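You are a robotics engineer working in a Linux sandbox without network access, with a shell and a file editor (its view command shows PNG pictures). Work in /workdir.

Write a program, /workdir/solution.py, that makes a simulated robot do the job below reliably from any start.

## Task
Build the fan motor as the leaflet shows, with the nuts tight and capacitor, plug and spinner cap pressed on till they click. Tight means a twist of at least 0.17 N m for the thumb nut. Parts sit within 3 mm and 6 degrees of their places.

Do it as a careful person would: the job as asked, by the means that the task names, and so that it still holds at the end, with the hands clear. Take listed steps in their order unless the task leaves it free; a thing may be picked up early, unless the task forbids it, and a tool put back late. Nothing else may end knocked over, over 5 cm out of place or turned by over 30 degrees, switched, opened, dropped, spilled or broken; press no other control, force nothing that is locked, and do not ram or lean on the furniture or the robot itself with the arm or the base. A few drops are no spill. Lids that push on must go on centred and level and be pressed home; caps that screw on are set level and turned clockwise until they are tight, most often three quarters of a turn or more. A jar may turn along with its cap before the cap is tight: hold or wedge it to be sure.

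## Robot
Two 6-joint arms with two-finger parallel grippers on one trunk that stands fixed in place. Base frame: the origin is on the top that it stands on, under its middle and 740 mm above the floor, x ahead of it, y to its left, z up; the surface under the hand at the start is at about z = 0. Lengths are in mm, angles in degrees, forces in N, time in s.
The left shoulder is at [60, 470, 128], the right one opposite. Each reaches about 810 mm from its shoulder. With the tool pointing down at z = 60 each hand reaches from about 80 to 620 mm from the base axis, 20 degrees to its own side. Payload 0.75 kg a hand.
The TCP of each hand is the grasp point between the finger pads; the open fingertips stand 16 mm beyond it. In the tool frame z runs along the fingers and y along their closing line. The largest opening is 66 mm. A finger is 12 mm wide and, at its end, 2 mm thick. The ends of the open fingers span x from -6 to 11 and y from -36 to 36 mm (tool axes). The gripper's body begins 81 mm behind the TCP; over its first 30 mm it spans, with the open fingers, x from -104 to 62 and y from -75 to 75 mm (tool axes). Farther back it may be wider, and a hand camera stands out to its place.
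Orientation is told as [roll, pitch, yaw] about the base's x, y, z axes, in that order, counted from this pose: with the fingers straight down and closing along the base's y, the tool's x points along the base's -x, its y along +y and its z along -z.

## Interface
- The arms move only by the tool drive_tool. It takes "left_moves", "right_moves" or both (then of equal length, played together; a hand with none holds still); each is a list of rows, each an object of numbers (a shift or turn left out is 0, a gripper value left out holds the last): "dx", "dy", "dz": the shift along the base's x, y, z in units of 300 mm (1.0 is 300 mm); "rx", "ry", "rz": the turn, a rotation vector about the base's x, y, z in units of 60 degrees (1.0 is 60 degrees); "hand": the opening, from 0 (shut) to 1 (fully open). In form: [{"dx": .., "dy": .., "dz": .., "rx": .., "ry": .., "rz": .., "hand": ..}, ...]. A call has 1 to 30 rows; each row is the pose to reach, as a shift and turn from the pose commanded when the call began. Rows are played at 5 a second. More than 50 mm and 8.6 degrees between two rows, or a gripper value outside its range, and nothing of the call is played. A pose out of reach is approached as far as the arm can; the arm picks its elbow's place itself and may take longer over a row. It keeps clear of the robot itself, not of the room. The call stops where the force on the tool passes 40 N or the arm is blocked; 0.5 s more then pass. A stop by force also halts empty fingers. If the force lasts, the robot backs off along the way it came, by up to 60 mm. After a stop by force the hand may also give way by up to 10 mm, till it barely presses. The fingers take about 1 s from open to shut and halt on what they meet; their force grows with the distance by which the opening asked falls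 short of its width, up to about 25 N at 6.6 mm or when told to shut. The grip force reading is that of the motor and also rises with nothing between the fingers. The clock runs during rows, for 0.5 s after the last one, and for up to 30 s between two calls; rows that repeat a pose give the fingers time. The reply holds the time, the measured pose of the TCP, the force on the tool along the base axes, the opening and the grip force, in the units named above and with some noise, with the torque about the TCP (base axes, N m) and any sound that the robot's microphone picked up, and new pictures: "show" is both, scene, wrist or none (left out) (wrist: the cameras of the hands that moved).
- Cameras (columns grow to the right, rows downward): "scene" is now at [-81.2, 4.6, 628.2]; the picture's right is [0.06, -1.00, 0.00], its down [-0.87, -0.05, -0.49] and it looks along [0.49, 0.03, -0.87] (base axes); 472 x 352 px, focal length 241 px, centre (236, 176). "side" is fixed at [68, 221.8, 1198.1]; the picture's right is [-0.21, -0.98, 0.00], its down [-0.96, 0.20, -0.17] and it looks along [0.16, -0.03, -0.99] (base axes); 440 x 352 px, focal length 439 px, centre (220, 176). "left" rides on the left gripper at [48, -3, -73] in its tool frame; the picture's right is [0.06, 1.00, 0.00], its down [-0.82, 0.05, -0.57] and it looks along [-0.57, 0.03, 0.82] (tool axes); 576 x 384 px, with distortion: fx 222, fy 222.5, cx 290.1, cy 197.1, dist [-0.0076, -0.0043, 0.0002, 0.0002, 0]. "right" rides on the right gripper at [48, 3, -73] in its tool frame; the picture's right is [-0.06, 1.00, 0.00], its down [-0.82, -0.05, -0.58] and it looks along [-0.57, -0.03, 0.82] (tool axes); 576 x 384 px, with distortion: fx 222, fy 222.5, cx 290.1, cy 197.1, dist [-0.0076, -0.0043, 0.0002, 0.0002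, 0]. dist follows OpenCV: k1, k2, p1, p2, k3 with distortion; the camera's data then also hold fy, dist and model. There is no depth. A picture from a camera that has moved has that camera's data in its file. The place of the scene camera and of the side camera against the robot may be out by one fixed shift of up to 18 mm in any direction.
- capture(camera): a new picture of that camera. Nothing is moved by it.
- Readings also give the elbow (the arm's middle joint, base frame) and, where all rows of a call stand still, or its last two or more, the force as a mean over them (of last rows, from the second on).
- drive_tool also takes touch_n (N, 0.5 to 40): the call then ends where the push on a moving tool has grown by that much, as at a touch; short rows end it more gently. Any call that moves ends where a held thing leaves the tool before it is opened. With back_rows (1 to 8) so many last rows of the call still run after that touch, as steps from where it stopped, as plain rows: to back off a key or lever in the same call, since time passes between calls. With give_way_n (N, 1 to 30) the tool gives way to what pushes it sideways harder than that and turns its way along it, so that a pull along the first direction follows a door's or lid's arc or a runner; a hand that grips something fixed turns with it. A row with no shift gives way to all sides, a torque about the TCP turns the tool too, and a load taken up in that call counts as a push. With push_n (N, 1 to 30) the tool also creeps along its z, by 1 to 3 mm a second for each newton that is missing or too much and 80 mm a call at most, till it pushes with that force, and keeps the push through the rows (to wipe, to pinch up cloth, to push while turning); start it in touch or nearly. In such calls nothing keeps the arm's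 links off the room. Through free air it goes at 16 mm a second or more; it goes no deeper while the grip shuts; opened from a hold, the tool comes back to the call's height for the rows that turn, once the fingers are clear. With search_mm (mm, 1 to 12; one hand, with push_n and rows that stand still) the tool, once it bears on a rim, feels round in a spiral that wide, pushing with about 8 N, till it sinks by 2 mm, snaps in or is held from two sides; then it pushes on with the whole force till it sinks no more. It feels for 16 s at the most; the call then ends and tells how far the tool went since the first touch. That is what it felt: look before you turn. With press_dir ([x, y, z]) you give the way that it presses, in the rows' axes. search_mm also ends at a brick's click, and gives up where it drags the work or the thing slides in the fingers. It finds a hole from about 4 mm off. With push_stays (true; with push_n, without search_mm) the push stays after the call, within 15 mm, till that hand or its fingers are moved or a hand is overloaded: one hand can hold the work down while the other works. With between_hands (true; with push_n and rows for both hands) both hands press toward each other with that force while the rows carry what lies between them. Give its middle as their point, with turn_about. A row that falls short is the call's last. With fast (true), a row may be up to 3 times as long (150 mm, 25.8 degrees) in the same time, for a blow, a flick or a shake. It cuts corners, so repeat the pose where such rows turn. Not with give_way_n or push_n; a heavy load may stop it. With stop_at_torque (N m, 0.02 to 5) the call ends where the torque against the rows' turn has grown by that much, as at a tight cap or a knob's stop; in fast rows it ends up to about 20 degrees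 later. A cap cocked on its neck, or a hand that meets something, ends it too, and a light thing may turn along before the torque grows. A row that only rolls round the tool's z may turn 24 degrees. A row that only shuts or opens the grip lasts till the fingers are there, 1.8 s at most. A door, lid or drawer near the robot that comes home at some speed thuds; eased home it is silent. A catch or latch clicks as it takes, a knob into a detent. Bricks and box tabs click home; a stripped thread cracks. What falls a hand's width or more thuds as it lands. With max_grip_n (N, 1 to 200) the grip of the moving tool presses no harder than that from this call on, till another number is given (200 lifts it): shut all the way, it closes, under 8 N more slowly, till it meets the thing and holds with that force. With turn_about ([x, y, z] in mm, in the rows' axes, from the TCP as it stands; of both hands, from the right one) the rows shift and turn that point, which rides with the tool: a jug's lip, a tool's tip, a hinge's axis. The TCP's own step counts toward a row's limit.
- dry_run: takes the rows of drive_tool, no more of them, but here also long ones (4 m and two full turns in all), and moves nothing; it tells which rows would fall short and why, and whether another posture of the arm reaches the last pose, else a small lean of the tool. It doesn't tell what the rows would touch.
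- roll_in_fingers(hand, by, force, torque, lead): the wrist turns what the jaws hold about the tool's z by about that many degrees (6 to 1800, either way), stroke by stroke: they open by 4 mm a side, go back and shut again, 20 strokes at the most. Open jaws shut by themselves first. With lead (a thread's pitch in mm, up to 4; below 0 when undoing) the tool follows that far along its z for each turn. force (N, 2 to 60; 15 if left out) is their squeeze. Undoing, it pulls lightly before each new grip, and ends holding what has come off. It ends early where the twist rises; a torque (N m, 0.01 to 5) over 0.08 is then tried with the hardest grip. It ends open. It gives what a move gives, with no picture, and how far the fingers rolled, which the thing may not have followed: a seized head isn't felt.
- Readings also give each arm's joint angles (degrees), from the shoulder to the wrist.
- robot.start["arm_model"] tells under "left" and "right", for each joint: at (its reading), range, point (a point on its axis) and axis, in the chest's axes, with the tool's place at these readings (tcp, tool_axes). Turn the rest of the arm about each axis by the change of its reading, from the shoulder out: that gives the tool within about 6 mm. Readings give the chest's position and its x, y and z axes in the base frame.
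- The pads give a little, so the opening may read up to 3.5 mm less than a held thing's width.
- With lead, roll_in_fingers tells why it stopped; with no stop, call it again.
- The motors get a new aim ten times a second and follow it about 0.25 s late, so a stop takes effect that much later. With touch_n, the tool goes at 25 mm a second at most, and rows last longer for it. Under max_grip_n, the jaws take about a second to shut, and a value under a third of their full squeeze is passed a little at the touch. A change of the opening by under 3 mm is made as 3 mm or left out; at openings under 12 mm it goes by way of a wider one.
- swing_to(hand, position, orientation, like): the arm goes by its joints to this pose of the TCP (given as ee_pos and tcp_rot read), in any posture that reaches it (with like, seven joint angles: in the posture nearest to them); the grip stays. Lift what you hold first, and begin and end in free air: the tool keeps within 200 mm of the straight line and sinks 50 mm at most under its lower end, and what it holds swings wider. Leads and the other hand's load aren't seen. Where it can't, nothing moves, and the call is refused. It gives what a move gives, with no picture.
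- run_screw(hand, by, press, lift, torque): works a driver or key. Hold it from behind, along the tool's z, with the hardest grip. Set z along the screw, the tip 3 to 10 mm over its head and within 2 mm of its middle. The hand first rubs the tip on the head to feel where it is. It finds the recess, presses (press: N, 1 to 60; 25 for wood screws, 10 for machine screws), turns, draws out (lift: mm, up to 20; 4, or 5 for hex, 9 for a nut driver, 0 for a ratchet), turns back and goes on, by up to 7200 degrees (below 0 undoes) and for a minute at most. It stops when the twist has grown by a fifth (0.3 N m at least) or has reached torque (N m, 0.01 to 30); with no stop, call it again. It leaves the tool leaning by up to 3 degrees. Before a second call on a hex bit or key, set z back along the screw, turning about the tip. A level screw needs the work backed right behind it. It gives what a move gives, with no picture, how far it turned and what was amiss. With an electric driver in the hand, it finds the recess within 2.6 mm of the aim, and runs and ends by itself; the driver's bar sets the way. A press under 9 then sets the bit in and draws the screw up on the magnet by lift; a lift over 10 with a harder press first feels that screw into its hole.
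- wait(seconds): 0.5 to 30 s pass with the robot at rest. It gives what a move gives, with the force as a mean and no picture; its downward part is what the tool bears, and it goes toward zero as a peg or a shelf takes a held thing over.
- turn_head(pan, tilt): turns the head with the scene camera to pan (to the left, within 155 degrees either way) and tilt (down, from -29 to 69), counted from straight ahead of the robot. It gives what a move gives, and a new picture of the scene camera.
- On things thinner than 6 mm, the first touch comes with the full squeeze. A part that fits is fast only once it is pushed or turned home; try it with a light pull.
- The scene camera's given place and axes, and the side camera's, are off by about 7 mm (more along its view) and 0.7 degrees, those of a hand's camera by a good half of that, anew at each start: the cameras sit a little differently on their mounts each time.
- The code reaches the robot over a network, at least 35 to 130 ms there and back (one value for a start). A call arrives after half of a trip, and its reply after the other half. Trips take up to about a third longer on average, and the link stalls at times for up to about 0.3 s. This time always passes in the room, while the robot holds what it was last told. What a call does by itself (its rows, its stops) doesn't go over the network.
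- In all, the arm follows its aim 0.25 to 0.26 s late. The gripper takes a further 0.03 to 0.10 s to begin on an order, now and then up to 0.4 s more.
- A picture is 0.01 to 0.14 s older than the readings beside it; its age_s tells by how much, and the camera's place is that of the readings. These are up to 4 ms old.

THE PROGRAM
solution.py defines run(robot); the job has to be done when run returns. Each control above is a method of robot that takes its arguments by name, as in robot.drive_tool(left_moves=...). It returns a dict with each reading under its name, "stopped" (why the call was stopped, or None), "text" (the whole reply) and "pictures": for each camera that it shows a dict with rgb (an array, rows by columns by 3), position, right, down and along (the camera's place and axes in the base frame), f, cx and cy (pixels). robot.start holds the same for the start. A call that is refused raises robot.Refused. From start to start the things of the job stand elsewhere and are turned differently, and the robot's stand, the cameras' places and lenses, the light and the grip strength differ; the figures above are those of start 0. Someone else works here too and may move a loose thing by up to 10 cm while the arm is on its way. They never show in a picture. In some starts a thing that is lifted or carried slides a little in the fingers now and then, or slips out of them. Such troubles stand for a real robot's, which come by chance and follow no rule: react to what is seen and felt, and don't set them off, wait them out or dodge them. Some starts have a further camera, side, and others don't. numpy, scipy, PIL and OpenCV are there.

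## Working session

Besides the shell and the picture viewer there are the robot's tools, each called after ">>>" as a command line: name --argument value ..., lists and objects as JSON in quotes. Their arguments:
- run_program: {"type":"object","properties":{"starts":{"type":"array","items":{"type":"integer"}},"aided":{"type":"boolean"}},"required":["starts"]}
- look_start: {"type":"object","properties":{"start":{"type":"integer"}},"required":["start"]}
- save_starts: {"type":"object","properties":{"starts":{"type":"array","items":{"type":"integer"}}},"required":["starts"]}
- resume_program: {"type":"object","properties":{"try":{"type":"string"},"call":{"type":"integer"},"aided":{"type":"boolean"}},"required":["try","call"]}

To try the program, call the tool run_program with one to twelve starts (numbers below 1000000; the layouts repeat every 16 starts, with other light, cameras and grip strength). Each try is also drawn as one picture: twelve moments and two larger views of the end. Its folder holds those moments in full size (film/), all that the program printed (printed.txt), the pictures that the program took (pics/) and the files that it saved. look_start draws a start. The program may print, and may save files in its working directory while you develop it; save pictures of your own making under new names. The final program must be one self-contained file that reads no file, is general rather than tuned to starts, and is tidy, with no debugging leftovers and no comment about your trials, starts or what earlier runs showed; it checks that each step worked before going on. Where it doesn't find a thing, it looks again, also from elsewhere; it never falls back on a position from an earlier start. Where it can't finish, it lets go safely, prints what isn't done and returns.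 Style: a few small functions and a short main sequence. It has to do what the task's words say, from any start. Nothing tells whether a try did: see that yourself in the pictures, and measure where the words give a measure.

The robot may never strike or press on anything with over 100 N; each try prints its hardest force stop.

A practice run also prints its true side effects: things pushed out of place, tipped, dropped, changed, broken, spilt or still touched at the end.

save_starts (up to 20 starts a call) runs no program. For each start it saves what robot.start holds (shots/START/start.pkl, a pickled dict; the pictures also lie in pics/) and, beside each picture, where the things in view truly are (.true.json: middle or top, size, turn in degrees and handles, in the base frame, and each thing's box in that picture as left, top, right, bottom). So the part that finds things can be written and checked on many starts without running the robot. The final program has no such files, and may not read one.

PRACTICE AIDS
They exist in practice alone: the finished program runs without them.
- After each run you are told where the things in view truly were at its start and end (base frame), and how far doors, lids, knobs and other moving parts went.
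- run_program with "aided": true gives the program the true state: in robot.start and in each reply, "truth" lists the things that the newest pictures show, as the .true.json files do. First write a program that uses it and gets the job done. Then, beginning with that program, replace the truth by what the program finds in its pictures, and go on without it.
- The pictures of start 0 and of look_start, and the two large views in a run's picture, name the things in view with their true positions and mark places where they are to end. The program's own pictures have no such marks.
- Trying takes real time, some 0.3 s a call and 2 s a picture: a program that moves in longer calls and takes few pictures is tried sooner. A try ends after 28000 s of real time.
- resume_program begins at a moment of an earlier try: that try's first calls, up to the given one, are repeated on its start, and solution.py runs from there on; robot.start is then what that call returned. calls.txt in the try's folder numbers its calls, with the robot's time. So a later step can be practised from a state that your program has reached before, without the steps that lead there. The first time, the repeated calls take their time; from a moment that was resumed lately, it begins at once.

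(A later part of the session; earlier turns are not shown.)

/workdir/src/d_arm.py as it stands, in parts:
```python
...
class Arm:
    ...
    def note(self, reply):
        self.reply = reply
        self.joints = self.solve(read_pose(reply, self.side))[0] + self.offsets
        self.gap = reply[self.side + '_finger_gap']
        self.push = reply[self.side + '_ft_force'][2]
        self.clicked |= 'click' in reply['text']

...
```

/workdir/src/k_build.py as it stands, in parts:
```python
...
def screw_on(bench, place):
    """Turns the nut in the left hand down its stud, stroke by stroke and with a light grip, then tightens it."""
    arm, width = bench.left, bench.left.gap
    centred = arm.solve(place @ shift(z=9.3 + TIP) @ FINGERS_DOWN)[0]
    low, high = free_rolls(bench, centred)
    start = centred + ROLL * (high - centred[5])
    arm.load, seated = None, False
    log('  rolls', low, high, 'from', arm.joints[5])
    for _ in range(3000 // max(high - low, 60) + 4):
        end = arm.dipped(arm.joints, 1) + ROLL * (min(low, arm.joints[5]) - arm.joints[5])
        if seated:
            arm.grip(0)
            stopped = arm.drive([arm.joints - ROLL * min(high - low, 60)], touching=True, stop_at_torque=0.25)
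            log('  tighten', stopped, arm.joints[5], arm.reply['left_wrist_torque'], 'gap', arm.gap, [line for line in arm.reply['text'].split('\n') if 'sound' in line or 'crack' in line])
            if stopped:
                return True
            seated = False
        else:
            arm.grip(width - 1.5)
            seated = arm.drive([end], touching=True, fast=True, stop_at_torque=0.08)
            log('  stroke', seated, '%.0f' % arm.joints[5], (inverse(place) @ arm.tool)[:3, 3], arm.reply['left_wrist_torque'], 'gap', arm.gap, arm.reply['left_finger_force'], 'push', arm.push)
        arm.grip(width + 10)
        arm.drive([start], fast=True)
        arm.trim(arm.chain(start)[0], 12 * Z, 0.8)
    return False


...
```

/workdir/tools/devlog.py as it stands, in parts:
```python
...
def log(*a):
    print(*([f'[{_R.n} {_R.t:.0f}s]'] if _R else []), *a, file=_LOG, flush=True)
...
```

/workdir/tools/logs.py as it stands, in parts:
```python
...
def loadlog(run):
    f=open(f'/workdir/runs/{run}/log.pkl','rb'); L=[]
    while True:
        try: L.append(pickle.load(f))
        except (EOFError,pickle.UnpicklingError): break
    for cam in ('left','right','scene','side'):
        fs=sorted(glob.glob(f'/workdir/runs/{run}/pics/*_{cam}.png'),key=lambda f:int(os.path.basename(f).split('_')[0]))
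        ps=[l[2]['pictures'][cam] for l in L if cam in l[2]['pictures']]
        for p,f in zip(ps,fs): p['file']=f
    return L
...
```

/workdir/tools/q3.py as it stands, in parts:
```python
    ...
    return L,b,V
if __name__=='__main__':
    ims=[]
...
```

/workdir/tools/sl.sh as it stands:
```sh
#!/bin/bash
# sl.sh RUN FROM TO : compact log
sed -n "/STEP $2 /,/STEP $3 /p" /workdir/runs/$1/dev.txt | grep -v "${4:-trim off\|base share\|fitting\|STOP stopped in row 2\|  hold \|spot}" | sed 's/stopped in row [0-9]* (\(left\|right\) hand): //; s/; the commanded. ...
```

```bash
cd /workdir; for s in 0 1 6 8 2 9; do echo == $s; grep -h "STEP\|RESULT\|MISHAP\|UNFIN\|CRASH\|plan\|Error" runs/011_start$s/dev.txt | sed 's/  */ /g; s/\[ /[/g' | cut -c1-200; done
```

```text
== 0
[69 315s] STEP 0 bearing cpu 66
[69 315s] plan bearing [333.14 -165.23 14.58] move right cost 4.6 lean 0 width 30 tool tilt 0 [5.14 9.25 inf 4.59]
[84 370s] plan bearing [261.33 -60.66 16.28] direct left cost 0.2 lean 0 width 30 tool tilt 0 [5.14 9.25 0.21]
[89 391s] MISHAP the bearing is no longer where it was
[92 402s] plan bearing [259.17 -145.12 14.83] move right cost 4.6 lean 0 width 30 tool tilt 0 [4.93 9.13 7.29 5.21 4.56]
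[111 450s] plan bearing [259.86 -61.83 16.07] direct left cost 0.2 lean 0 width 30 tool tilt 0 [5.14 9.25 0.21]
[135 503s] RESULT bearing True height 0.2 tight q 0.53 [-0.18 -0.09 -0.31 2.12 0.63 -0.01] free q 0.63 [-0.19 -1.2 -2.6 0.58 1.27 0.4 ]
[135 503s] STEP 6 rotor cpu 88
[135 503s] plan rotor [488.36 -217. 70.32] move right cost 5.5 lean 8 width 8 tool tilt 7 [inf 5.49]
[150 541s] plan rotor [266.16 -66.56 82.56] direct left cost 1.3 lean 8 width 8 tool tilt 7 [1.28]
[191 603s] RESULT rotor True height -2.2 tight q 0.66 [-1.71 -0.13 -0.06 -0.31 0.35 0. ] free q 0.70 [-0.28 0.29 -8.74 -1.31 -0.56 -0.23]
[191 603s] STEP 7 spacer cpu 94
[191 603s] plan spacer [254.37 71.09 16.23] direct left cost 2.5 lean 15 width 18 tool tilt 15 [2.55]
[215 644s] RESULT spacer True height 0.3 tight q 0.83 [-0.15 -0.11 -0. 0.22 -0.76 -0. ] free q 0.80 [0.21 -0.04 -0.02 0.71 -2.93 -0.08]
[215 644s] STEP 8 bearing cpu 96
[215 644s] plan bearing [415.88 70.07 3.77] direct left cost 5.3 lean 0 width 30 tool tilt 0 [5.35 9.43]
[246 701s] RESULT bearing True height 0.2 tight q 0.76 [-0.9 0.2 -0.13 -0.32 -0.76 -0. ] free q 0.80 [-3.49 1.11 -3.69 3.43 6.54 -0.08]
[246 701s] STEP 18 spinner cap cpu 101
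[246 701s] plan spinner cap [364.9 -244.83 23.2 ] move right cost 4.9 lean 0 width 26 tool tilt 0 [inf 4.88]
[250 718s] MISHAP the spinner cap is no longer where it was
[253 729s] plan spinner cap [365.49 -244.49 22.89] move right cost 4.8 lean 0 width 26 tool tilt 0 [inf 4.79]
[254 737s] MISHAP the spinner cap is no longer where it was
[257 747s] plan spinner cap [366.19 -244.59 23.22] move right cost 4.8 lean 0 width 26 tool tilt 0 [inf 4.79]
[273 779s] plan spinner cap [261.22 -60.21 23.3 ] direct left cost 0.2 lean 0 width 26 tool tilt 0 [0.21]
[317 850s] RESULT spinner cap False height 3.2 tight q 0.76 [-0.45 -1.47 0.26 1.03 -0.01 -0.05] free q 0.79 [-0.3 -0.89 1.8 0.97 -0.1 -0.83]
== 1
[81 357s] STEP 1 stator yoke cpu 73
[81 357s] plan stator yoke [161.32 298.63 13.19] direct left cost 0.1 lean 0 width 27 tool tilt 0 [0.14]
[163 483s] MISHAP the stator yoke would not go in
[172 502s] plan stator yoke [140.26 245.96 13.58] direct left cost 0.0 lean 0 width 27 tool tilt 0 [0.02]
[218 564s] RESULT stator yoke True height 0.6 tight q 0.49 [-1.01 -0.26 0.8 -0.16 0.25 0.08] free q 0.49 [-0.92 -0.17 1.03 -0.08 0.09 0.11]
[218 564s] STEP 2 red pole cpu 80
[218 564s] plan red pole [246.95 -17.36 36.49] direct left cost 0.2 lean 0 width 13 tool tilt 0 [inf 5.66 4.82 0.21]
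[247 611s] RESULT red pole True height 0.6 tight q 0.67 [0.56 0.85 -0.12 0.23 -1.43 -1.02] free q 0.68 [0.72 0.49 -1.5 0.29 -1.62 -1.21]
[247 611s] STEP 3 red pole cpu 84
[247 611s] plan red pole [320.47 -186.27 36.93] move right cost 4.8 lean 0 width 13 tool tilt 0 [inf 5.56 4.82]
[264 654s] plan red pole [116.27 -90.76 25.07] direct left cost 0.3 lean 0 width 13 tool tilt 1 [0.32]
[304 722s] RESULT red pole True height -0.3 tight q 0.62 [0.01 -0.78 -0.1 -0.33 -0.82 0.07] free q 0.64 [0.35 -0.61 -0.83 -0.41 -1.25 -0. ]
[304 722s] STEP 4 yellow pole cpu 92
[304 722s] plan yellow pole [168.99 -21.1 24.5 ] direct left cost 0.1 lean 0 width 13 tool tilt 0 [inf 5.55 0.1 ]
[412 852s] MISHAP the yellow pole would not go in
[419 869s] plan yellow pole [285.25 292.61 25.3 ] direct left cost 0.0 lean 0 width 13 tool tilt 0 [inf 4.84 0.02]
[451 915s] RESULT yellow pole True height 3.6 tight q 0.62 [0.29 -0.02 -0.02 0.26 -0.94 -0.66] free q 0.60 [0.44 0.29 0.08 0.61 -1.14 -0.84]
== 6
[81 344s] STEP 0 bearing cpu 64
[81 344s] plan bearing [226.89 159.51 4.13] move left cost 4.0 lean 15 width 30 tool tilt 15 [5.24 3.97 6.67 5.33 9.23]
[98 397s] plan bearing [163.28 168.16 4.16] direct left cost 0.1 lean 0 width 30 tool tilt 0 [5.38 9.75 0.09]
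[118 430s] RESULT bearing True height 1.2 tight q 0.58 [-0.18 -0.69 -0.19 -0.36 1.37 0.04] free q 0.66 [1.56 -0.22 -3.53 1.26 -1.89 0.3 ]
[118 430s] STEP 6 rotor cpu 74
[118 430s] plan rotor [428.99 -319.87 71.25] move right cost 5.5 lean 0 width 8 tool tilt 0 [inf 5.47]
[133 470s] plan rotor [146.49 21.92 70.87] direct left cost 0.2 lean 0 width 8 tool tilt 1 [0.19]
[262 619s] RESULT rotor True height 4.8 tight q 0.23 [-0.14 0.58 -0.02 -0.07 -0.5 -0. ] free q 0.27 [6.33 -4.12 1.73 -8.26 4.59 0.43]
[262 619s] STEP 16 drive collar cpu 82
[262 619s] plan drive collar [81.84 -158. 4.65] direct left cost 1.7 lean 15 width 22 tool tilt 15 [1.69]
[295 674s] RESULT drive collar True height -1.3 tight q -0.15 [-2.65 3.12 -0.01 -0.89 -1.38 0.02] free q 0.07 [-2.39 0.61 6.93 -1.44 -1.62 -0.06]
[295 674s] STEP 17 impeller cpu 85
[295 674s] plan impeller [353.39 549.96 17.15] direct left cost 0.2 lean 0 width 41 tool tilt 1 [0.17]
[315 714s] RESULT impeller True height -2.5 tight q 0.02 [-3.19 3.3 -0.01 -1.23 -1.27 -0.13] free q 0.14 [9.42 -2.85 5.13 -12.82 -4.2 -6.18]
[315 714s] STEP 18 spinner cap cpu 87
[315 714s] plan spinner cap [140.05 94.48 11.44] direct left cost 0.1 lean 0 width 26 tool tilt 0 [0.09]
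[343 754s] RESULT spinner cap False height -3.8 tight q -0.01 [-4.39 4.23 -0.11 -1.18 -1.85 -0. ] free q 0.34 [-12.24 10.16 -5.4 -9.58 -5.85 0.19]
== 8
[90 374s] STEP 1 stator yoke cpu 70
[90 374s] plan stator yoke [245.39 366.96 12.71] direct left cost 0.1 lean 0 width 27 tool tilt 0 [0.14]
[112 440s] RESULT stator yoke True height 0.6 tight q 0.62 [0.52 0.07 0.14 -0.12 0.27 0.25] free q 0.63 [0.51 0.07 0.17 -0.14 0.27 0.25]
[112 440s] STEP 9 end shield cpu 72
[112 440s] plan end shield [396.61 375.34 19.49] direct left cost 0.1 lean 0 width 40 tool tilt 1 [0.1]
[140 487s] RESULT end shield True height -0.2 tight q 0.85 [0.66 0.03 0.61 0.13 -0.38 0.01] free q 0.86 [0.67 0.05 0.68 0.17 -0.4 0.01]
[140 487s] STEP 10 thumb nut cpu 75
[140 487s] plan thumb nut [419.81 24.59 18.97] direct left cost 0.1 lean 0 width 23 tool tilt 0 [inf 4.54 inf 3.58 3.72 inf 4.55 0.11]
[167 535s] CRASH Traceback (most recent call last):
== 2
[81 341s] STEP 14 plug cpu 62
[81 341s] plan plug [369.99 -0.21 5.35] move right cost 14.0 lean 52 width 24 tool tilt 38 [inf 15.86 13.96]
[102 401s] MISHAP the fingers missed the plug
[106 420s] plan plug [370.14 -0.9 5.63] move right cost 14.1 lean 52 width 24 tool tilt 38 [inf 15.85 14.07]
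[124 456s] MISHAP the fingers missed the plug
[128 476s] plan plug [369.81 -0.67 5.61] move right cost 14.4 lean 52 width 24 tool tilt 37 [inf 15.85 14.4 ]
[148 522s] MISHAP the fingers missed the plug
[148 522s] STEP 15 capacitor cpu 77
[148 522s] plan capacitor [142.25 -202.21 12.03] move right cost 13.7 lean 75 width 38 tool tilt 26 [inf 13.73]
[165 552s] MISHAP the fingers missed the capacitor
[176 596s] plan capacitor [150.18 -186.93 20.49] move left cost 7.0 lean 45 width 16 tool tilt 47 [inf 6.96 7.43]
[195 651s] plan capacitor [112.08 136.17 13.95] direct left cost 0.4 lean 0 width 16 tool tilt 0 [0.44]
[223 700s] RESULT capacitor False height 7.6 tight q 0.58 [-1.62 -2.53 0.42 1.44 0.34 0.21] free q 0.84 [1.62 -4.35 5.72 -1.96 -1.62 -0.44]
[223 700s] STEP 0 bearing cpu 99
[223 700s] plan bearing [115.55 -15.19 4.11] direct left cost 0.6 lean 0 width 30 tool tilt 0 [0.63 6.99 4.79]
[226 716s] MISHAP the bearing is no longer where it was
[244 794s] plan bearing [133.78 62.02 3.52] direct left cost 0.4 lean 0 width 30 tool tilt 0 [7.24 5.07 0.41]
[265 849s] RESULT bearing True height 2.9 tight q 0.62 [0.32 -0.64 -0.17 -0.46 -1.66 0.02] free q 0.82 [1.35 -1.72 -0.42 -6.67 -7.73 -0.55]
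[265 849s] STEP 1 stator yoke cpu 123
[265 849s] plan stator yoke [76.62 274.05 13.19] direct left cost 0.3 lean 0 width 27 tool tilt 0 [0.27]
[365 968s] MISHAP the stator yoke would not go in
[373 990s] plan stator yoke [417. 419.11 15.92] direct left cost 0.0 lean 0 width 27 tool tilt 0 [0.02]
[467 1101s] MISHAP the stator yoke would not go in
[475 1123s] plan stator yoke [415.72 418.88 15.93] direct left cost 0.0 lean 0 width 27 tool tilt 0 [0.02]
[562 1231s] RESULT stator yoke True height 1.9 tight q 0.64 [-0.14 -0.31 0.26 0.04 0.08 -0.37] free q 0.65 [-0.12 -0.33 0.31 0.01 0.06 -0.37]
== 9
[86 352s] STEP 15 capacitor cpu 69
[86 352s] plan capacitor [279.88 -474.12 14.81] direct left cost inf lean 135 width 38 tool tilt 45 [inf]
[86 352s] UNFINISHED the hand has no room to take the capacitor
[86 352s] STEP 14 plug cpu 69
[86 352s] plan plug [384.66 84.07 15.48] direct left cost inf lean 135 width 24 tool tilt 45 [inf]
[86 352s] UNFINISHED the hand has no room to take the plug
[86 352s] STEP 1 stator yoke cpu 69
[86 352s] plan stator yoke [232.19 316.77 13.79] direct left cost 0.1 lean 0 width 27 tool tilt 0 [0.13]
[108 420s] RESULT stator yoke True height 0.8 tight q 0.59 [-0.61 0.22 0.6 0.05 0.12 0.05] free q 0.61 [-0.58 0.27 0.72 0.11 0.08 0.05]
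[108 420s] STEP 9 end shield cpu 71
[108 420s] plan end shield [372.94 306.9 20.11] direct left cost 0.1 lean 0 width 40 tool tilt 1 [0.14]
[141 470s] RESULT end shield True height 0.4 tight q 0.91 [0.12 -0.59 0.25 0.29 -0.4 0.17] free q 0.91 [0.12 -0.59 0.26 0.28 -0.39 0.13]
[141 470s] STEP 10 thumb nut cpu 74
[141 470s] plan thumb nut [339.52 -237.03 18.34] move right cost 4.6 lean 0 width 23 tool tilt 0 [inf 12.11 11.61 inf 7.61 4.6 inf inf]
[158 512s] plan thumb nut [244. -48.98 18.81] direct left cost 0.2 lean 0 width 23 tool tilt 0 [inf 12.15 13.16 inf inf 0.19]
[193 576s] CRASH Traceback (most recent call last):
```

```bash
cd /workdir; grep -A14 CRASH runs/011_start8/dev.txt | tail -8 | cut -c1-250; tools/sl.sh 011_start8 10 11 "base share\|fitting\|spot" | head -30 ; tools/sl.sh 011_start1 1 2 "base share\|fitting\|spot" 200 | head -90
```

```text
  File "solution.py", line 1692, in screw_on
    arm.drive([start], fast=True)
    ~~~~~~~~~^^^^^^^^^^^^^^^^^^^^
  File "solution.py", line 560, in drive
    if self.send(commands[first:first + chunk], show=show if first + chunk >= len(commands) else 'none', **options):
       ~~~~~~~~~^^^^^^^^^^^^^^^^^^^^^^^^^^^^^^^^^^^^^^^^^^^^^^^^^^^^^^^^^^^^^^^^^^^^^^^^^^^^^^^^^^^^^^^^^^^^^^^^^^^
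  File "solution.py", line 542, in send
    self.note(self.robot.drive_tool(**{self.side + '_moves': rows}, **options))
[140 487s] STEP 10 thumb nut cpu 75
[140 487s] plan thumb nut [419.81 24.59 18.97] direct left cost 0.1 lean 0 width 23 tool tilt 0 [inf 4.54 inf 3.58 3.72 inf 4.55 0.11]
[142 500s] refit thumb nut q 1.12 [0.64 0.62] [-0.42 -0.12 -0.27 0.19 -0.09 -1.68]
[144 504s] trim off [-0.31 -2.81 0.33] tilt [-0.11 -0.04 -0.1 ] lead [0.19 1.68 -0.65 -0.14 0.24 -0.17] push 1.4
[145 506s] trim off [-0.04 -1.8 3.54] tilt [0.38 -0. -0.41] lead [0.02 0.17 -0.61 0.25 0.06 -0.26] push 3.6
[146 507s] trim off [1.96 -1.63 -2.26] tilt [0.71 -0.38 -0.6 ] lead [0.02 -1.04 -0.08 0.11 -0.28 -0.11] push -1.4
[147 508s] trim off [-0.82 -1.13 -2.37] tilt [0.38 -0. -0.38] lead [0.25 1.38 -0.61 -0.25 0.28 -0.3 ] push -0.3
[148 509s] trim off [-0.09 -0.4 -2.37] tilt [0.44 -0.22 -0.28] lead [-0.03 1.18 0.29 0.25 -0.23 0.1 ] push 2.4
[149 510s] trim off [-0.19 -0.63 -1.67] tilt [0.3 -0.21 -0.28] lead [-0.01 1.2 0.09 0.1 -0.08 -0.02] push 1.5
[150 511s] trim off [0.13 -1.14 -0.97] tilt [0.23 -0.28 -0.29] lead [0.01 1.24 -0.24 -0. 0.08 0.01] push 1.3
[150 511s] at grip [0.75 -0.91 -0.99 0.02 -0.36 -0.29] push 1.3
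[151 512s] gripped gap 21.8 (width 23.0) force 29.1
[152 514s] hold thumb nut gap 21.8 len 275 [0.67 0.67 0.67 0.67] [-0.12 0.67 -0.17 0.35 0.97 -0.82]
[154 521s] hold thumb nut gap 21.8 len 274 [0.59 0.59 0.59 0.59] [-0. -0.07 -0.17 0.31 -0.67 -0.06]
[156 523s] trim off [-0.1 0.39 -0.25] tilt [-0.3 -0.12 -0.13] lead [0.05 0.71 0.84 -0. -0.63 -0.06] push 3.1
[156 523s] over rim 10.8 [0.18 -0.46 13.56 0.11 -0.15 0.13]
[158 525s] dipped -2.0 [0.08 -0.25 8.85 0.65 0.18 0.14] push 3.4
[164 532s] seated [0.63 -0.33 4.36 0.19 -0.03 0.36] push -1.0
[164 532s] rolls -165 165 from -130.63633149905178
[166 534s] stroke False -165 [0.29 0.49 27.29] [-0.1, -0.13, 0.0] gap 20.9 10.7 push -2.3
[167 535s] CRASH Traceback (most recent call last):
 File "solution.py", line 1793, in steps
 fetch(bench, step.kind, place_of(bench, step), step.lean); insert(bench, step); checkpoint(bench, f's{n}'); break
 ~~~~~~^^^^^^^^^^^^^
 File "solution.py", line 1714, in insert
 fast = screw_on(bench, aimed_at) if kind is NUT else press(arm, place) if kind in (PLUG, CAPACITOR, CAP) else True
 ~~~~~~~~^^^^^^^^^^^^^^^^^
 File "solution.py", line 1692, in screw_on
 arm.drive([start], fast=True)
 ~~~~~~~~~^^^^^^^^^^^^^^^^^^^^
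[81 357s] STEP 1 stator yoke cpu 73
[81 357s] plan stator yoke [161.32 298.63 13.19] direct left cost 0.1 lean 0 width 27 tool tilt 0 [0.14]
[83 391s] refit stator yoke q 0.58 [0.33 0.21] [0.77 0.41 0.3 -0.07 0.17 0.08]
[85 394s] trim off [-0.88 0.45 -1.17] tilt [0.05 0.12 0.21] lead [-0.15 0.77 0.58 0.24 -0.4 -0.06] push 2.8
[86 395s] trim off [-0.12 0. 0.32] tilt [-0.22 -0.17 0.21] lead [-0.06 0.61 -0.02 0. 0.04 -0.06] push 0.6
[86 395s] at grip [-0.14 0.06 0.33 -0.04 0.28 0.21] push 0.6
[87 397s] gripped gap 27.2 (width 27.2) force 28.0
[88 399s] hold stator yoke gap 27.2 len 1762 [0.47 0.37 0.25 0.47] [-0.14 -0.01 -0.21 -0.24 -0.22 0.13]
[90 407s] hold stator yoke gap 27.2 len 1759 [0.44 0.25 0.23 0.44] [0. 0.04 0.15 -0.11 0.01 0.03]
[92 409s] trim off [-1.44 -0.56 1.22] tilt [-0.11 0.09 -0.06] lead [-0.06 -1.11 0.46 0.33 -0.08 0.02] push -5.2
[93 410s] trim off [-0.33 0.59 1.57] tilt [0.18 -0.04 0.04] lead [-0.06 0.03 -0.17 0.21 0.28 0.11] push -5.3
[94 411s] trim off [0.16 -0.55 1.43] tilt [-0.17 -0.27 0.03] lead [0.02 -1.06 0.14 0.09 0.09 -0.02] push -7.1
[95 412s] trim off [-0.33 -0.73 1.42] tilt [-0.18 -0.12 0.13] lead [0.01 -1.01 0. 0.11 -0.21 0.09] push -6.1
[96 413s] trim off [0.13 -0.06 1.05] tilt [0.04 -0.19 0.03] lead [-0. -0.98 -0.08 0.18 0.11 -0.05] push -5.8
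[97 414s] trim off [-0.03 -0.01 0.96] tilt [0.11 -0.12 0.14] lead [0.01 -0.99 -0.02 0. 0.09 0.11] push -6.5
[97 414s] over rim 67.9 [0.11 -0.07 69.42 -0.34 -0.12 -0.14]
[99 416s] dipped 0.1 [0.38 0.06 68.03 -0.27 -0.05 -0.14] push -3.3
[99 416s] trim off [0.49 0.67 2.35] tilt [0.04 -0.19 0.14] lead [0.04 1.53 -0.05 -0. 0.11 0.04] push -3.3
[100 417s] trim off [0.96 -0.8 2.4 ] tilt [-0.31 -0.27 0.03] lead [-0. -1.06 -0.07 -0.19 0.12 -0.15] push -10.2
[101 418s] trim off [0.73 -0.93 1.99] tilt [-0.38 -0.2 0.03] lead [-0.02 -1.07 0.09 0.1 -0.28 -0.04] push -8.4
[102 419s] trim off [-0.68 0.66 -0.06] tilt [0.09 0.31 0.04] lead [-0.03 -0.97 0.11 0.02 -0.16 -0.02] push -7.7
[103 420s] trim off [-1.17 0.09 -0.17] tilt [0.09 0.45 0.14] lead [0.05 0.07 -0.06 0.11 0.28 0.12] push -8.0
[104 421s] trim off [-0.39 0.42 -0.55] tilt [0.16 0.24 0.14] lead [0. 0. 0.04 0.18 0.25 0.04] push -7.7
[105 422s] trim off [0.63 -0.76 -0.78] tilt [-0.11 0.09 0.23] lead [-0.03 0.06 -0.04 0.1 0.14 0.04] push -7.7
[106 423s] trim off [-0.39 -1.27 -0.9 ] tilt [-0.19 0.3 0.33] lead [0.04 -0.01 0.07 0.21 -0.27 0.09] push -7.0
[107 424s] over rim 67.9 [0.51 1.23 71.55 -0.19 -0.4 -0.33]
[109 426s] dipped 2.0 [1.37 0.82 69.86 -0.19 -0.54 -0.34] push -3.7
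[109 426s] trim off [-2.08 -1.73 0.52] tilt [-0.05 0.3 0.34] lead [-0.01 1.8 -0.07 0.1 0.34 -0.03] push -3.7
[110 428s] trim off [-0.16 0.52 0.24] tilt [0.04 0.1 -0.06] lead [0.16 -0.02 -0.44 0.2 0.25 0.2 ] push -7.1
[111 428s] trim off [-0.16 0.52 0.14] tilt [0.04 0.1 -0.06] lead [0. 0. 0.01 0. 0.24 -0. ] push -6.3
[112 430s] trim off [-0.06 0.42 0.14] tilt [0.04 0.1 -0.06] lead [0. 0.03 -0.04 -0. 0.25 0. ] push -5.7
[112 430s] over rim 67.9 [-0.67 -1.3 70.24 -0.27 -0.34 0.06]
[114 432s] dipped 1.2 [-0.66 -0.74 69.06 -0.06 -0.26 -0.04] push -4.3
[114 432s] trim off [-0.08 1.46 1.31] tilt [-0.18 0.02 0.04] lead [0. 1.65 -0. 0.1 -0.05 0.08] push -4.3
[115 433s] trim off [0.95 -0.79 -0.04] tilt [-0.6 -0.14 0.13] lead [0.02 -0.95 0.03 -0.21 0.07 0.06] push -7.8
[116 434s] trim off [-0.69 0.85 0. ] tilt [-0.19 0.3 0.04] lead [-0.01 0.02 -0.03 0.02 -0.07 -0.1 ] push -5.1
[117 435s] trim off [-0.43 -0.23 -0.14] tilt [-0.47 0.29 0.13] lead [-0.02 0.02 0.03 0.2 0.21 0.03] push -7.0
[118 436s] trim off [0.43 -0.99 -0.45] tilt [-0.61 0.15 0.13] lead [-0.01 0.08 -0.06 0.23 -0.22 -0.01] push -7.4
[119 437s] trim off [0.33 -0.99 -0.65] tilt [-0.61 0.15 0.13] lead [0.01 -0.01 0.05 0. -0.28 0.01] push -7.5
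[120 438s] trim off [-1.22 0.91 -0.7 ] tilt [-0.12 0.52 0.14] lead [0.01 -0.01 0.03 -0.09 -0.05 0.04] push -5.8
[121 439s] trim off [-0.27 -0.71 -0.84] tilt [-0.47 0.29 0.23] lead [0.02 0.04 -0.01 0.09 0.19 0.09] push -7.4
[122 440s] over rim 67.9 [-0.61 1.53 71.61 0.23 -0.39 -0.23]
[124 442s] dipped 1.9 [-0.93 1.56 69.83 0.37 -0.25 -0.33] push -5.2
[124 442s] trim off [1.83 -2.42 0.55] tilt [-0.6 0.01 0.33] lead [-0.03 1.78 -0.06 -0.01 0.07 0.08] push -5.2
[125 443s] trim off [0.98 -0.14 -0.46] tilt [-0.03 -0.11 -0.17] lead [-0.2 0.99 -0.47 0.16 -0.25 0.17] push -6.8
[126 444s] trim off [-0.34 0.01 -0.55] tilt [0.1 0.17 -0.17] lead [0.05 0.03 -0. -0.2 -0.19 0.03] push -6.5
[126 444s] over rim 67.9 [1.21 -0.89 70.93 -0.34 -0.41 0.16]
[128 447s] dipped 2.4 [1.22 -0.62 70.34 -0.27 -0.47 -0.04] push -5.0
[128 447s] trim off [0.44 1.47 0.03] tilt [0.03 0.24 0.04] lead [-0.03 1.85 -0.05 0.1 0.08 0.15] push -5.0
[129 448s] trim off [-0.09 0.58 0.4 ] tilt [-0.19 0.3 0.04] lead [0.03 -0.04 0.02 -0.24 0.24 -0.02] push -6.9
[130 449s] trim off [0.05 -0.18 0.66] tilt [-0.4 0.36 0.14] lead [-0.04 0.02 -0.04 -0.14 0.22 0.01] push -7.1
[130 449s] over rim 67.9 [1.63 1.02 69.71 0.16 -0.6 -0.14]
[132 451s] dipped 0.6 [1.34 0.85 68.51 0.23 -0.39 -0.14] push -4.8
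[132 451s] trim off [-1.27 0.9 1.87] tilt [-0.47 0.15 0.14] lead [0.01 1.53 0.02 -0.11 -0.02 0.03] push -4.8
[133 452s] trim off [0.54 -0.54 0.34] tilt [-0.73 -0.28 0.02] lead [0.03 -0.98 0.05 -0.12 0.1 -0.06] push -7.6
[134 453s] trim off [-0.28 -1.35 -0.08] tilt [-0.82 -0.08 0.13] lead [0.05 0.07 0.01 0.21 -0.27 0.1 ] push -6.9
[135 454s] trim off [-0.28 -0.13 -0.34] tilt [-0.53 -0.07 0.13] lead [-0.01 -0.01 0.03 0.22 -0.19 0.03] push -7.7
[135 454s] over rim 67.9 [0.36 1.89 70.71 0.3 -0.18 -0.13]
[137 456s] dipped 1.5 [0.73 1.83 69.41 0.3 -0.17 -0.33] push -4.7
[137 456s] trim off [-2.25 -1.01 0.97] tilt [-0.54 -0.07 0.33] lead [0.03 1.7 -0.03 0. 0.19 0.23] push -4.7
[138 457s] trim off [-1.23 0.21 0.42] tilt [-0.25 -0.34 0.33] lead [-0. -0.01 0.05 0.25 0.28 0.08] push -6.3
[139 458s] trim off [0.54 0.24 0.03] tilt [-0.3 -0.84 0.11] lead [-0. -0.01 0.02 0.13 0.18 0.31] push -7.7
[140 459s] trim off [0.24 -1.07 0.02] tilt [-0.37 -0.91 0.21] lead [0.15 0.04 -0.06 -0.24 -0.09 0.25] push -6.4
[141 460s] trim off [0.24 0.05 -0.44] tilt [-0.09 -0.9 0.21] lead [-0. 0.01 0.04 0.16 -0.22 0.04] push -6.5
[141 460s] over rim 67.9 [-1.76 0.8 70.82 -0.14 0.66 -0.21]
[143 462s] dipped 2.1 [-1.05 1.51 70.02 -0.07 0.74 -0.31] push -4.7
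[143 462s] trim off [-0.45 -2.51 0.36] tilt [-0.16 -0.98 0.31] lead [0.13 1.74 0.04 0. -0. 0.23] push -4.7
[144 463s] trim off [-0.51 -1.33 0.2 ] tilt [0.13 -0.97 0.22] lead [-0. 0. -0.01 0.26 -0.24 -0.05] push -5.5
[145 464s] trim off [0.53 0.53 -0.43] tilt [0.56 -1.23 0.11] lead [-0.01 0. 0.02 0.12 -0.2 -0. ] push -6.6
[146 465s] trim off [-0.16 -0.39 -0.63] tilt [0.56 -1.23 0.11] lead [0.15 0.03 -0.01 -0.26 -0.03 0.15] push -6.6
[146 465s] over rim 67.9 [-1.36 -0.62 71.01 -0.79 1. -0.11]
[148 468s] dipped 2.0 [-0.52 0.24 69.93 -0.64 1.15 -0.11] push -5.6
[148 468s] trim off [0.61 -2.16 0.45] tilt [0.42 -1.38 0.11] lead [0.16 1.7 0.07 -0. -0.08 0.16] push -5.6
[149 468s] trim off [0.77 -1.78 0.27] tilt [0.56 -1.38 0.21] lead [-0. 0.03 -0.02 0.26 -0.28 0.12] push -7.3
[150 470s] trim off [-0.29 0.64 -0.33] tilt [1.33 -1.29 0.33] lead [0.12 -0.04 0.08 0.06 -0.15 0.35] push -5.5
[151 471s] trim off [-0.61 -0.36 -0.25] tilt [1.13 -1.36 -0.08] lead [0.08 0.03 -0.04 0.1 0.23 0.25] push -7.5
[152 472s] trim off [-0.61 -0.46 -0.55] tilt [1.13 -1.36 -0.08] lead [0.01 0.03 0.02 0.26 -0.05 0.01] push -7.9
[153 473s] trim off [-0.84 0.87 -1.21] tilt [1.48 -1.27 -0.07] lead [-0.01 0.04 0.04 0.19 0.23 0.05] push -5.5
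[154 474s] trim off [-0.74 0.98 -1.21] tilt [1.48 -1.27 -0.07] lead [-0.02 1.01 0. -0. 0.28 -0.02] push -6.3
[155 475s] trim off [-0.26 0.35 -1.31] tilt [1.42 -1.49 -0.08] lead [0.07 1.01 -0.01 -0.1 0.24 0.08] push -6.1
[156 476s] over rim 67.9 [0.6 -1.85 71.7 -1.57 1.34 0.09]
[158 478s] dipped 1.6 [0.86 -1.09 69.52 -1.36 1.56 -0.01] push -2.2
[158 478s] trim off [0.82 0.1 0.86] tilt [1.14 -1.79 0.01] lead [0.1 1.71 -0.03 -0. -0. 0.2 ] push -2.2
[159 479s] trim off [0.56 -0.41 0.75] tilt [1.06 -1.72 0.11] lead [0.02 -1. 0.02 -0.21 -0.27 0.09] push -6.1
[160 480s] trim off [0.06 -0.28 0.64] tilt [1.06 -1.58 0.22] lead [-0.02 -0.02 0.08 0.1 -0.24 0.06] push -7.4
[160 480s] over rim 67.9 [1.61 -0.72 69.73 -1.28 1.35 -0.21]
[162 482s] dipped 1.7 [1.59 -0.59 69.64 -1.21 1.43 -0.21] push -3.2
[163 483s] MISHAP the stator yoke would not go in
[163 483s] put stator yoke cost [1.74] at [140. 246. 0.] axis [-0. -0. 1.]
[165 493s] hold stator yoke gap 27.2 len 1764 [0.46 0.33 0.24 0.46] [0.06 0.04 0.29 -0.23 0.08 -0. ]
```

```bash
cd /workdir; grep -A22 CRASH runs/011_start8/dev.txt | tail -4 | cut -c1-300; cat > tools/calls.py <<'E'
# calls.py RUN from to : raw calls
import sys,pickle,numpy as np
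np.set_printoptions(precision=1,suppress=True,linewidth=200)
def load(run):
    f=open(f'/workdir/runs/{run}/log.pkl','rb'); L=[]
    while True:
        try: L.append(pickle.load(f))
        except EOFError: return L
if __name__=='__main__':
    L=load(sys.argv[1])
    for n in range(int(sys.argv[2]),int(sys.argv[3])+1):
        name,kw,o=L[n]; side='right' if 'right_moves' in kw else 'left'; rows=kw.get(side+'_moves',[{}]); r=rows[-1]
        d=np.array([r.get(k,0) for k in('dx','dy','dz','rx','ry','rz')])*[300,300,300,60,60,60]
        prev=L[n-1][2]
        print(n,name[:5],len(rows),{k:v for k,v in kw.items() if 'moves' not in k and k!='show'},d,'moved',np.subtract(o[side+'_ee_pos'],prev.get(side+'_ee_pos',0)),'F',np.array(o[side+'_ft_force']),'T',o[side+'_wrist_torque'],'gap',o[side+'_finger_gap'],(o.get('stopped') or '')[:int(sys.argv[4]) if len(sys.argv)>4 else 60])
E
python3 tools/calls.py 011_start1 96 100; python3 tools/calls.py 011_start1 107 110;  python3 tools/calls.py 011_start1 122 125; tools/sl.sh 011_start1 1 2 "base share\|fitting\|spot\|trim" 200 | tail -22
```

```text
           ~~~~~~~~~~~~^^
96 drive 2 {} [-1.1 -0.1  0.7 -0.1  0.3 -0. ] moved [-0.5 -0.5  0.2] F [ 3.4 -3.4 -5.8] T [0.29, -0.26, 0.0] gap 27.2 
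97 drive 2 {} [ 0.4  0.4  0.4  0.  -0.2  0. ] moved [ 0.2 -0.1  0.1] F [ 2.4 -3.  -6.5] T [0.18, -0.31, 0.0] gap 27.2 
98 drive 1 {} [  0.6  -0.4 -12.4   1.1   1.1  -0.1] moved [0.1 0.2 0. ] F [ 0.1 -0.7 -5.2] T [0.23, -0.18, 0.01] gap 27.2 
99 drive 3 {'touch_n': 8} [ 0.1 -0.1 -7.6  0.7  0.7 -0. ] moved [ 0.2 -0.1 -1.4] F [ 0.6  0.  -3.3] T [0.26, -0.19, 0.03] gap 27.2 
100 drive 2 {} [ 0.1  2.2 20.7 -1.5 -2.1 -0.1] moved [-0.5  1.4  0.1] F [  1.6  -2.1 -10.2] T [0.02, -0.36, 0.11] gap 27.2 
107 drive 2 {} [-0.7 -0.2 -7.9  0.7  1.1 -0. ] moved [-0.7 -0.7  0.1] F [-2.2  2.  -6.3] T [0.27, -0.25, 0.0] gap 27.2 
108 drive 1 {} [ 0.3  0.4  2.6 -0.1 -0.4 -0.1] moved [ 0.5 -0.2  0. ] F [ 0.3 -0.7 -5.5] T [0.32, -0.13, 0.03] gap 27.2 
109 drive 4 {'touch_n': 8} [ 0.1 -0.1 -9.7  0.9  0.9 -0. ] moved [ 0.3 -0.2 -1.6] F [-0.2  0.  -3.7] T [0.31, -0.14, 0.01] gap 27.2 
110 drive 2 {} [-2.1 -3.9 15.6 -1.7 -1.3  0.4] moved [-2.1 -1.9  0.1] F [ 0.1  0.1 -7.1] T [0.25, -0.26, -0.01] gap 27.2 
122 drive 2 {} [-0.1 -1.   0.2 -0.3  0.  -0. ] moved [-0.1  0.1  0.3] F [-0.1  0.2 -6.4] T [0.15, -0.36, 0.04] gap 27.2 
123 drive 1 {} [ 0.8  0.7 -4.6  0.7  0.4 -0.1] moved [0.  0.  0.1] F [ 0.1 -1.  -6. ] T [0.18, -0.32, 0.03] gap 27.2 
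124 drive 4 {'touch_n': 8} [ 0.1 -0.1 -9.8  0.9  0.9 -0. ] moved [-0.2 -0.1 -1.9] F [-1.1  1.1 -5.2] T [0.25, -0.22, -0.02] gap 27.2 
125 drive 2 {} [ 3.8 -3.4  8.4 -1.8 -0.9  0.7] moved [ 0.6 -1.7  0.6] F [-2.4  1.4 -6.8] T [0.33, -0.2, -0.05] gap 27.2 
[163 483s] MISHAP the stator yoke would not go in
[163 483s] put stator yoke cost [1.74] at [140. 246. 0.] axis [-0. -0. 1.]
[165 493s] hold stator yoke gap 27.2 len 1764 [0.46 0.33 0.24 0.46] [0.06 0.04 0.29 -0.23 0.08 -0. ]
[170 499s] down [0.55 0.04 0.81 -0.26 0.12 0.14] push 0.9
[172 502s] refit stator yoke q 0.55 [0.34 0.34] [-0.32 -0.05 0.58 0.13 0.11 0.19]
[172 502s] plan stator yoke [140.26 245.96 13.58] direct left cost 0.0 lean 0 width 27 tool tilt 0 [0.02]
[173 504s] refit stator yoke q 0.55 [0.33 0.11] [0.03 0.02 -0.04 0.02 -0.01 0. ]
[177 510s] at grip [1.03 0.01 0.84 -0.43 1.07 0.7 ] push -0.5
[178 511s] gripped gap 27.2 (width 27.2) force 28.1
[179 513s] hold stator yoke gap 27.2 len 1814 [0.46 0.28 0.25 0.46] [0.77 0.11 0.77 -0.83 0.65 0.78]
[181 521s] hold stator yoke gap 27.2 len 1808 [0.43 0.3 0.24 0.43] [0.11 0.01 0.18 -0.15 0.17 0.15]
[191 532s] over rim 67.9 [0.41 -0.81 72.09 0.91 -0.46 -0.13]
[193 534s] dipped 0.6 [0.88 -1.63 68.51 1.18 -0.31 -0.23] push -4.3
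[196 537s] over rim 67.9 [1.41 0.67 70.73 1.96 -0.51 -0.03]
[198 539s] dipped 1.1 [1.45 -0.33 69.02 1.96 -0.37 -0.03] push -6.9
[200 541s] over rim 67.9 [-0.86 -0.71 69.99 2.02 0.13 -0.02]
[202 543s] dipped 1.7 [-1.06 -2.34 69.56 1.87 0.27 0.08] push -5.5
[210 551s] over rim 67.9 [-0.53 -0.24 71.59 2.72 0.15 0.18]
[212 554s] dipped -1.8 [-0.32 -0.79 66.14 3.27 0.59 0.17] push -5.7
[216 560s] seated [0.46 -1.07 0.64 -0.21 -0.22 0.14] push 0.6
[218 564s] RESULT stator yoke True height 0.6 tight q 0.49 [-1.01 -0.26 0.8 -0.16 0.25 0.08] free q 0.49 [-0.92 -0.17 1.03 -0.08 0.09 0.11]
[218 564s] STEP 2 red pole cpu 80
```

```bash
cd /workdir; X="base share\|fitting\|spot\|trim\|plan\|refit\|STEP\|at grip\|put \|down "; tools/sl.sh 011_start0 0 99 "$X" 150 | grep -v "^$" | head -70
```

```text
[74 350s] gripped gap 29.0 (width 30.0) force 25.3
[75 352s] hold bearing gap 29.0 len 714 [0.4 0.4 0.4 0.4] [-0.04 0.47 0.18 0.22 0.77 -0.12]
[77 360s] hold bearing gap 29.0 len 713 [0.4 0.4 0.4 0.4] [-0.08 0.07 0.12 -0.16 -0.01 -0.12]
[89 391s] MISHAP the bearing is no longer where it was
[101 431s] gripped gap 28.7 (width 30.0) force 24.9
[102 433s] hold bearing gap 28.7 len 699 [0.32 0.28 0.27 0.15] [-1.45 0.51 0.3 -0.76 -0.14 -0.04]
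[104 441s] hold bearing gap 28.7 len 690 [0.35 0.35 0.35 0.35] [-0.12 -0.08 0.15 1.31 0.58 -0.2 ]
[121 479s] gripped gap 28.4 (width 30.0) force 24.7
[122 481s] hold bearing gap 28.4 len 681 [0.47 0.47 0.47 0.31] [-0.03 0.27 -1.21 -0.22 1.46 -0.02]
[124 490s] hold bearing gap 28.4 len 684 [0.52 0.52 0.52 0.5 ] [-0.01 0.06 -0.16 -0.07 -0.76 -0.03]
[129 495s] over rim 2 [0.19 -0.92 5.23 -0.02 -0.34 0.27]
[131 497s] dipped -1.8 [-0.51 -0.41 0.24 0.38 0.05 -0.02] push 6.2
[133 499s] seated [-0. -1. 0.25 -0.22 -0.15 0.09] push 14.8
[135 503s] RESULT bearing True height 0.2 tight q 0.53 [-0.18 -0.09 -0.31 2.12 0.63 -0.01] free q 0.63 [-0.19 -1.2 -2.6 0.58 1.27 0.4 ]
[142 524s] gripped gap 7.5 (width 8.0) force 25.2
[143 526s] hold rotor gap 7.5 len 624 [0.43 0.12 0.16 0.4 ] [2.53 -0.09 2.85 -0.05 2.12 0.73]
[145 534s] hold rotor gap 7.5 len 616 [0.46 0.15 0.15 0.46] [0.24 0.2 2.52 -0.06 0.52 0.18]
[159 564s] gripped gap 7.5 (width 8.0) force 25.1
[160 566s] hold rotor gap 7.5 len 468 [0.49 0.2 0.18 0.49] [1.93 0.64 1.67 -0.33 1.28 0.08]
[161 571s] hold rotor gap 7.5 len 468 [0.47 0.22 0.2 0.47] [0.12 -0.01 0.94 0. 0.34 0.15]
[163 573s] over rim 42 [0.48 -0.5 45.04 -0.23 -0.36 0.03]
[165 575s] dipped -0.3 [0.85 -0.1 41.69 0.19 -0.35 0.04] push -2.9
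[173 583s] over rim 42 [1.15 0.13 45.89 0.07 -0.69 -0.04]
[175 586s] dipped -2.5 [0.26 -1.02 39.46 0.55 -0.15 -0.07] push -2.7
[185 596s] over rim 9 [1.07 -0.55 11.71 -0.03 -0.32 0.27]
[187 599s] dipped -2.9 [0.27 -2.3 6.11 0.16 0.14 0.35] push -3.5
[189 600s] seated [-1.41 -2.92 -2.21 -0.37 0.19 -0.02] push -0.6
[191 603s] RESULT rotor True height -2.2 tight q 0.66 [-1.71 -0.13 -0.06 -0.31 0.35 0. ] free q 0.70 [-0.28 0.29 -8.74 -1.31 -0.56 -0.23]
[196 616s] gripped gap 16.5 (width 18.0) force 24.7
[197 618s] hold spacer gap 16.5 len 241 [0.51 0.49 0.49 0.49] [-1.3 0.37 1.38 -0.98 -1.99 0.07]
[198 622s] hold spacer gap 16.5 len 238 [0.49 0.48 0.49 0.49] [-0.09 0.06 0.29 -0.1 0.25 -0. ]
[198 622s] guide rotor share 0.43 len 511 [0.58 0.05 0.09 0.33 0.13 0. ]
[203 628s] over rim 97 [-0.2 -0.21 99.47 -0.09 0.08 0.24]
[205 630s] dipped -2.9 [0.31 -0.84 94.06 0.51 0.44 0.21] push -0.6
[209 635s] over rim 47.6 [0.24 -0.19 49.62 -0.46 -0.05 0.17]
[211 638s] dipped -2.0 [-0.09 -0.63 45.61 -0.07 0.37 0.29] push 0.8
[213 641s] seated [1.7 0.49 0.26 -0.03 -0.08 0.26] push 2.7
[215 644s] RESULT spacer True height 0.3 tight q 0.83 [-0.15 -0.11 -0. 0.22 -0.76 -0. ] free q 0.80 [0.21 -0.04 -0.02 0.71 -2.93 -0.08]
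[221 666s] gripped gap 29.0 (width 30.0) force 24.9
[222 668s] hold bearing gap 29.0 len 710 [0.52 0.52 0.52 0.4 ] [-0.05 0.25 -0.64 -0.29 1.04 -0.09]
[224 675s] hold bearing gap 29.0 len 713 [0.53 0.53 0.53 0.53] [0.13 -0.07 -0.1 0.66 0.12 0.21]
[224 675s] guide rotor share 0.42 len 377 [0.57 0.03 0.04 0.08 -0.33 -0. ]
[226 677s] over rim 83 [-0.3 0.11 85.49 0.04 -0.23 -0.33]
[228 679s] dipped -2.6 [0.32 -0.18 80.36 0.43 0.08 -0.32] push -0.3
[238 690s] over rim 33.6 [-1.06 0.28 36.4 0.01 -0.03 -0.31]
[240 692s] dipped -1.7 [-1.47 0.39 31.86 0.43 0.37 -0.31] push 0.9
[244 697s] seated [-0.95 0.8 0.18 0.34 0.27 0.02] push 3.2
[246 701s] RESULT bearing True height 0.2 tight q 0.76 [-0.9 0.2 -0.13 -0.32 -0.76 -0. ] free q 0.80 [-3.49 1.11 -3.69 3.43 6.54 -0.08]
[250 718s] MISHAP the spinner cap is no longer where it was
[254 737s] MISHAP the spinner cap is no longer where it was
[263 761s] gripped gap 24.6 (width 26.0) force 24.8
[264 763s] hold spinner cap gap 24.6 len 294 [0.58 0.57 0.58 0.57] [-0.29 0.44 -0.27 0.31 0.92 -0.11]
[266 770s] hold spinner cap gap 24.6 len 294 [0.47 0.47 0.47 0.47] [-0.02 0.01 0.02 -0.01 0.04 -0.1 ]
[288 809s] gripped gap 24.9 (width 26.0) force 24.8
[289 811s] hold spinner cap gap 24.9 len 302 [0.34 0.34 0.34 0.34] [-0.05 0.15 0.38 0.28 0.95 0.04]
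[290 817s] hold spinner cap gap 24.9 len 301 [0.5 0.5 0.5 0.49] [0.01 0.06 0.07 -0.21 0.18 0.33]
[290 817s] guide rotor share 0.43 len 347 [0.11 0.36 0.09 0.1 -0.18 0.02]
[293 820s] over rim 13.9 [-0.22 0.54 16.91 -0.39 -0.14 -0.03]
[295 822s] dipped -1.6 [0.2 0.4 12.31 0.1 0.15 -0.02] push 2.1
[297 824s] over rim 13.9 [0.99 0.99 17.1 -0.27 -0.48 -0.04]
[299 826s] dipped -0.1 [1.53 0.87 13.8 -0. -0.24 -0.03] push 2.7
[303 830s] over rim 13.9 [-0.81 -0.64 17.3 -0.1 -0.2 -0.04]
[305 832s] dipped -3.1 [-0.47 -0.9 10.8 0.66 0.32 -0.02] push 0.8
[307 834s] seated [0.15 -0.25 3.21 -0.58 -0.5 -0.07] push 6.2
[309 838s] pressed 14 [0.67 -0.61 2.12 -1.07 -0.78 -0.06] push -0.7 False []
[311 841s] pressed 22 [0.77 -0.71 2.12 -1.07 -0.78 -0.06] push 12.2 False []
[313 844s] pressed 30 [0.45 -1.04 2.03 -1.16 -0.75 0.15] push 11.8 False []
[315 846s] pressed 32 [0.4 -1.16 2.03 -1.2 -0.86 -0.35] push 12.0 False []
[317 850s] RESULT spinner cap False height 3.2 tight q 0.76 [-0.45 -1.47 0.26 1.03 -0.01 -0.05] free q 0.79 [-0.3 -0.89 1.8 0.97 -0.1 -0.83]
```

```bash
cd /workdir; X="base share\|fitting\|spot\|trim\|plan\|refit\|STEP\|at grip\|put \|down \|gripped"; tools/sl.sh 011_start6 0 16 "$X" 150 | head -70
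```

```text
[87 379s] hold bearing gap 28.5 len 619 [0.46 0.47 0.47 0.37] [-0.36 0.06 -0.04 0.68 0.59 -0.12]
[89 387s] hold bearing gap 28.5 len 612 [0.47 0.47 0.47 0.36] [-0.23 0.04 0.32 -0.07 -0.5 -0.01]
[105 411s] hold bearing gap 28.5 len 668 [0.43 0.43 0.43 0.29] [-0.75 0.11 0.23 0.69 0.42 -0.21]
[107 418s] hold bearing gap 28.5 len 670 [0.49 0.49 0.49 0.49] [-0.07 0.1 0.02 -0.69 -0.36 -0.02]
[110 421s] over rim 2 [0.49 -0.99 5.38 -0.34 -0.12 -0.18]
[112 423s] dipped -0.4 [0.28 0.26 1.59 0.07 0.16 -0.18] push 4.8
[116 427s] seated [0.8 0.43 1.17 0.27 0.05 -0.07] push 2.3
[118 430s] RESULT bearing True height 1.2 tight q 0.58 [-0.18 -0.69 -0.19 -0.36 1.37 0.04] free q 0.66 [1.56 -0.22 -3.53 1.26 -1.89 0.3 ]
[126 452s] hold rotor gap 7.2 len 515 [0.36 0.18 0.22 0.36] [-1.63 -0.1 0.15 0.14 -1.38 0.28]
[128 463s] hold rotor gap 7.2 len 499 [0.37 0.17 0.21 0.39] [0.03 -0.56 0.17 0.51 -0.57 0.49]
[143 496s] hold rotor gap 7.2 len 534 [0.36 0.14 0.18 0.36] [1.84 0.05 2.14 0. 1.56 0.05]
[145 503s] hold rotor gap 7.2 len 536 [0.38 0.18 0.21 0.39] [0.58 -0.03 0.22 0.13 0.33 -0.29]
[152 510s] over rim 42 [0.25 -0.07 44.3 0.33 -0.38 -0.27]
[154 512s] dipped 2.2 [0.31 -1.98 44.21 0.03 -0.44 -0.26] push -1.4
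[161 518s] over rim 42 [0.79 0.32 45.07 0.56 -0.94 -0.16]
[163 520s] dipped 1.7 [1.16 0.14 43.68 0.65 -0.92 -0.36] push -4.8
[171 528s] over rim 42 [0.35 -1.62 45.6 -0.14 -0.58 -0.36]
[173 530s] dipped 0.6 [-0.67 -1.51 42.61 0.11 -0.33 -0.46] push -4.2
[180 537s] over rim 42 [-0.99 0.29 44.51 0.11 -0.32 -0.26]
[182 539s] dipped -2.5 [-1.29 -0.12 39.53 0.44 0.05 -0.26] push -1.5
[187 545s] over rim 9 [0.05 -0.42 11.43 -0.42 -0.25 -0.19]
[189 547s] dipped 1.3 [0.68 0.51 10.32 -0.21 -0.3 -0.19] push -3.0
[193 550s] over rim 9 [1.11 0.12 12.23 -0.65 -0.6 -0.18]
[195 553s] dipped -0.6 [-0.76 1.95 8.43 -0.23 -0.21 -0.18] push -2.9
[198 556s] over rim 9 [-0.65 -1.44 12.36 -1.09 -0.49 -0.17]
[200 558s] dipped 0.3 [-1.85 -1.52 9.27 -0.95 -0.16 -0.17] push -3.2
[207 564s] over rim 9 [-0.73 0.68 11.74 -0.87 -0.55 -0.27]
[209 566s] dipped 0.7 [-1.29 -0.22 9.65 -0.91 -0.35 -0.16] push -3.7
[217 574s] over rim 9 [0.4 -0.58 11.86 -1.39 -0.97 -0.23]
[219 576s] dipped 0.1 [0.16 0.52 9.14 -1.02 -0.79 -0.24] push -2.5
[225 582s] over rim 9 [2.29 0.87 11.14 -1.21 -1.34 -0.22]
[227 584s] dipped 0.1 [0.68 1.29 9.14 -1.08 -1.01 -0.23] push -3.7
[232 589s] over rim 9 [0.03 1.16 12.06 -1.37 -1.07 -0.23]
[234 591s] dipped 1.1 [0.18 1.01 10.05 -1.27 -1.05 -0.22] push -3.0
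[242 599s] over rim 9 [-1.26 -0.06 12.91 -1.96 -1.19 -0.11]
[244 601s] dipped 0.2 [-2.32 0.1 9.2 -1.72 -0.84 -0.01] push -2.1
[252 608s] over rim 9 [-0.46 -0.91 11.92 -0.55 -0.58 -0.08]
[254 610s] dipped -3.9 [-1.61 -0.01 5.13 0.15 -0.02 -0.09] push -2.1
[260 616s] seated [0.17 -0.81 4.84 -0.06 0.04 0.02] push 0.3
[262 619s] RESULT rotor True height 4.8 tight q 0.23 [-0.14 0.58 -0.02 -0.07 -0.5 -0. ] free q 0.27 [6.33 -4.12 1.73 -8.26 4.59 0.43]
```

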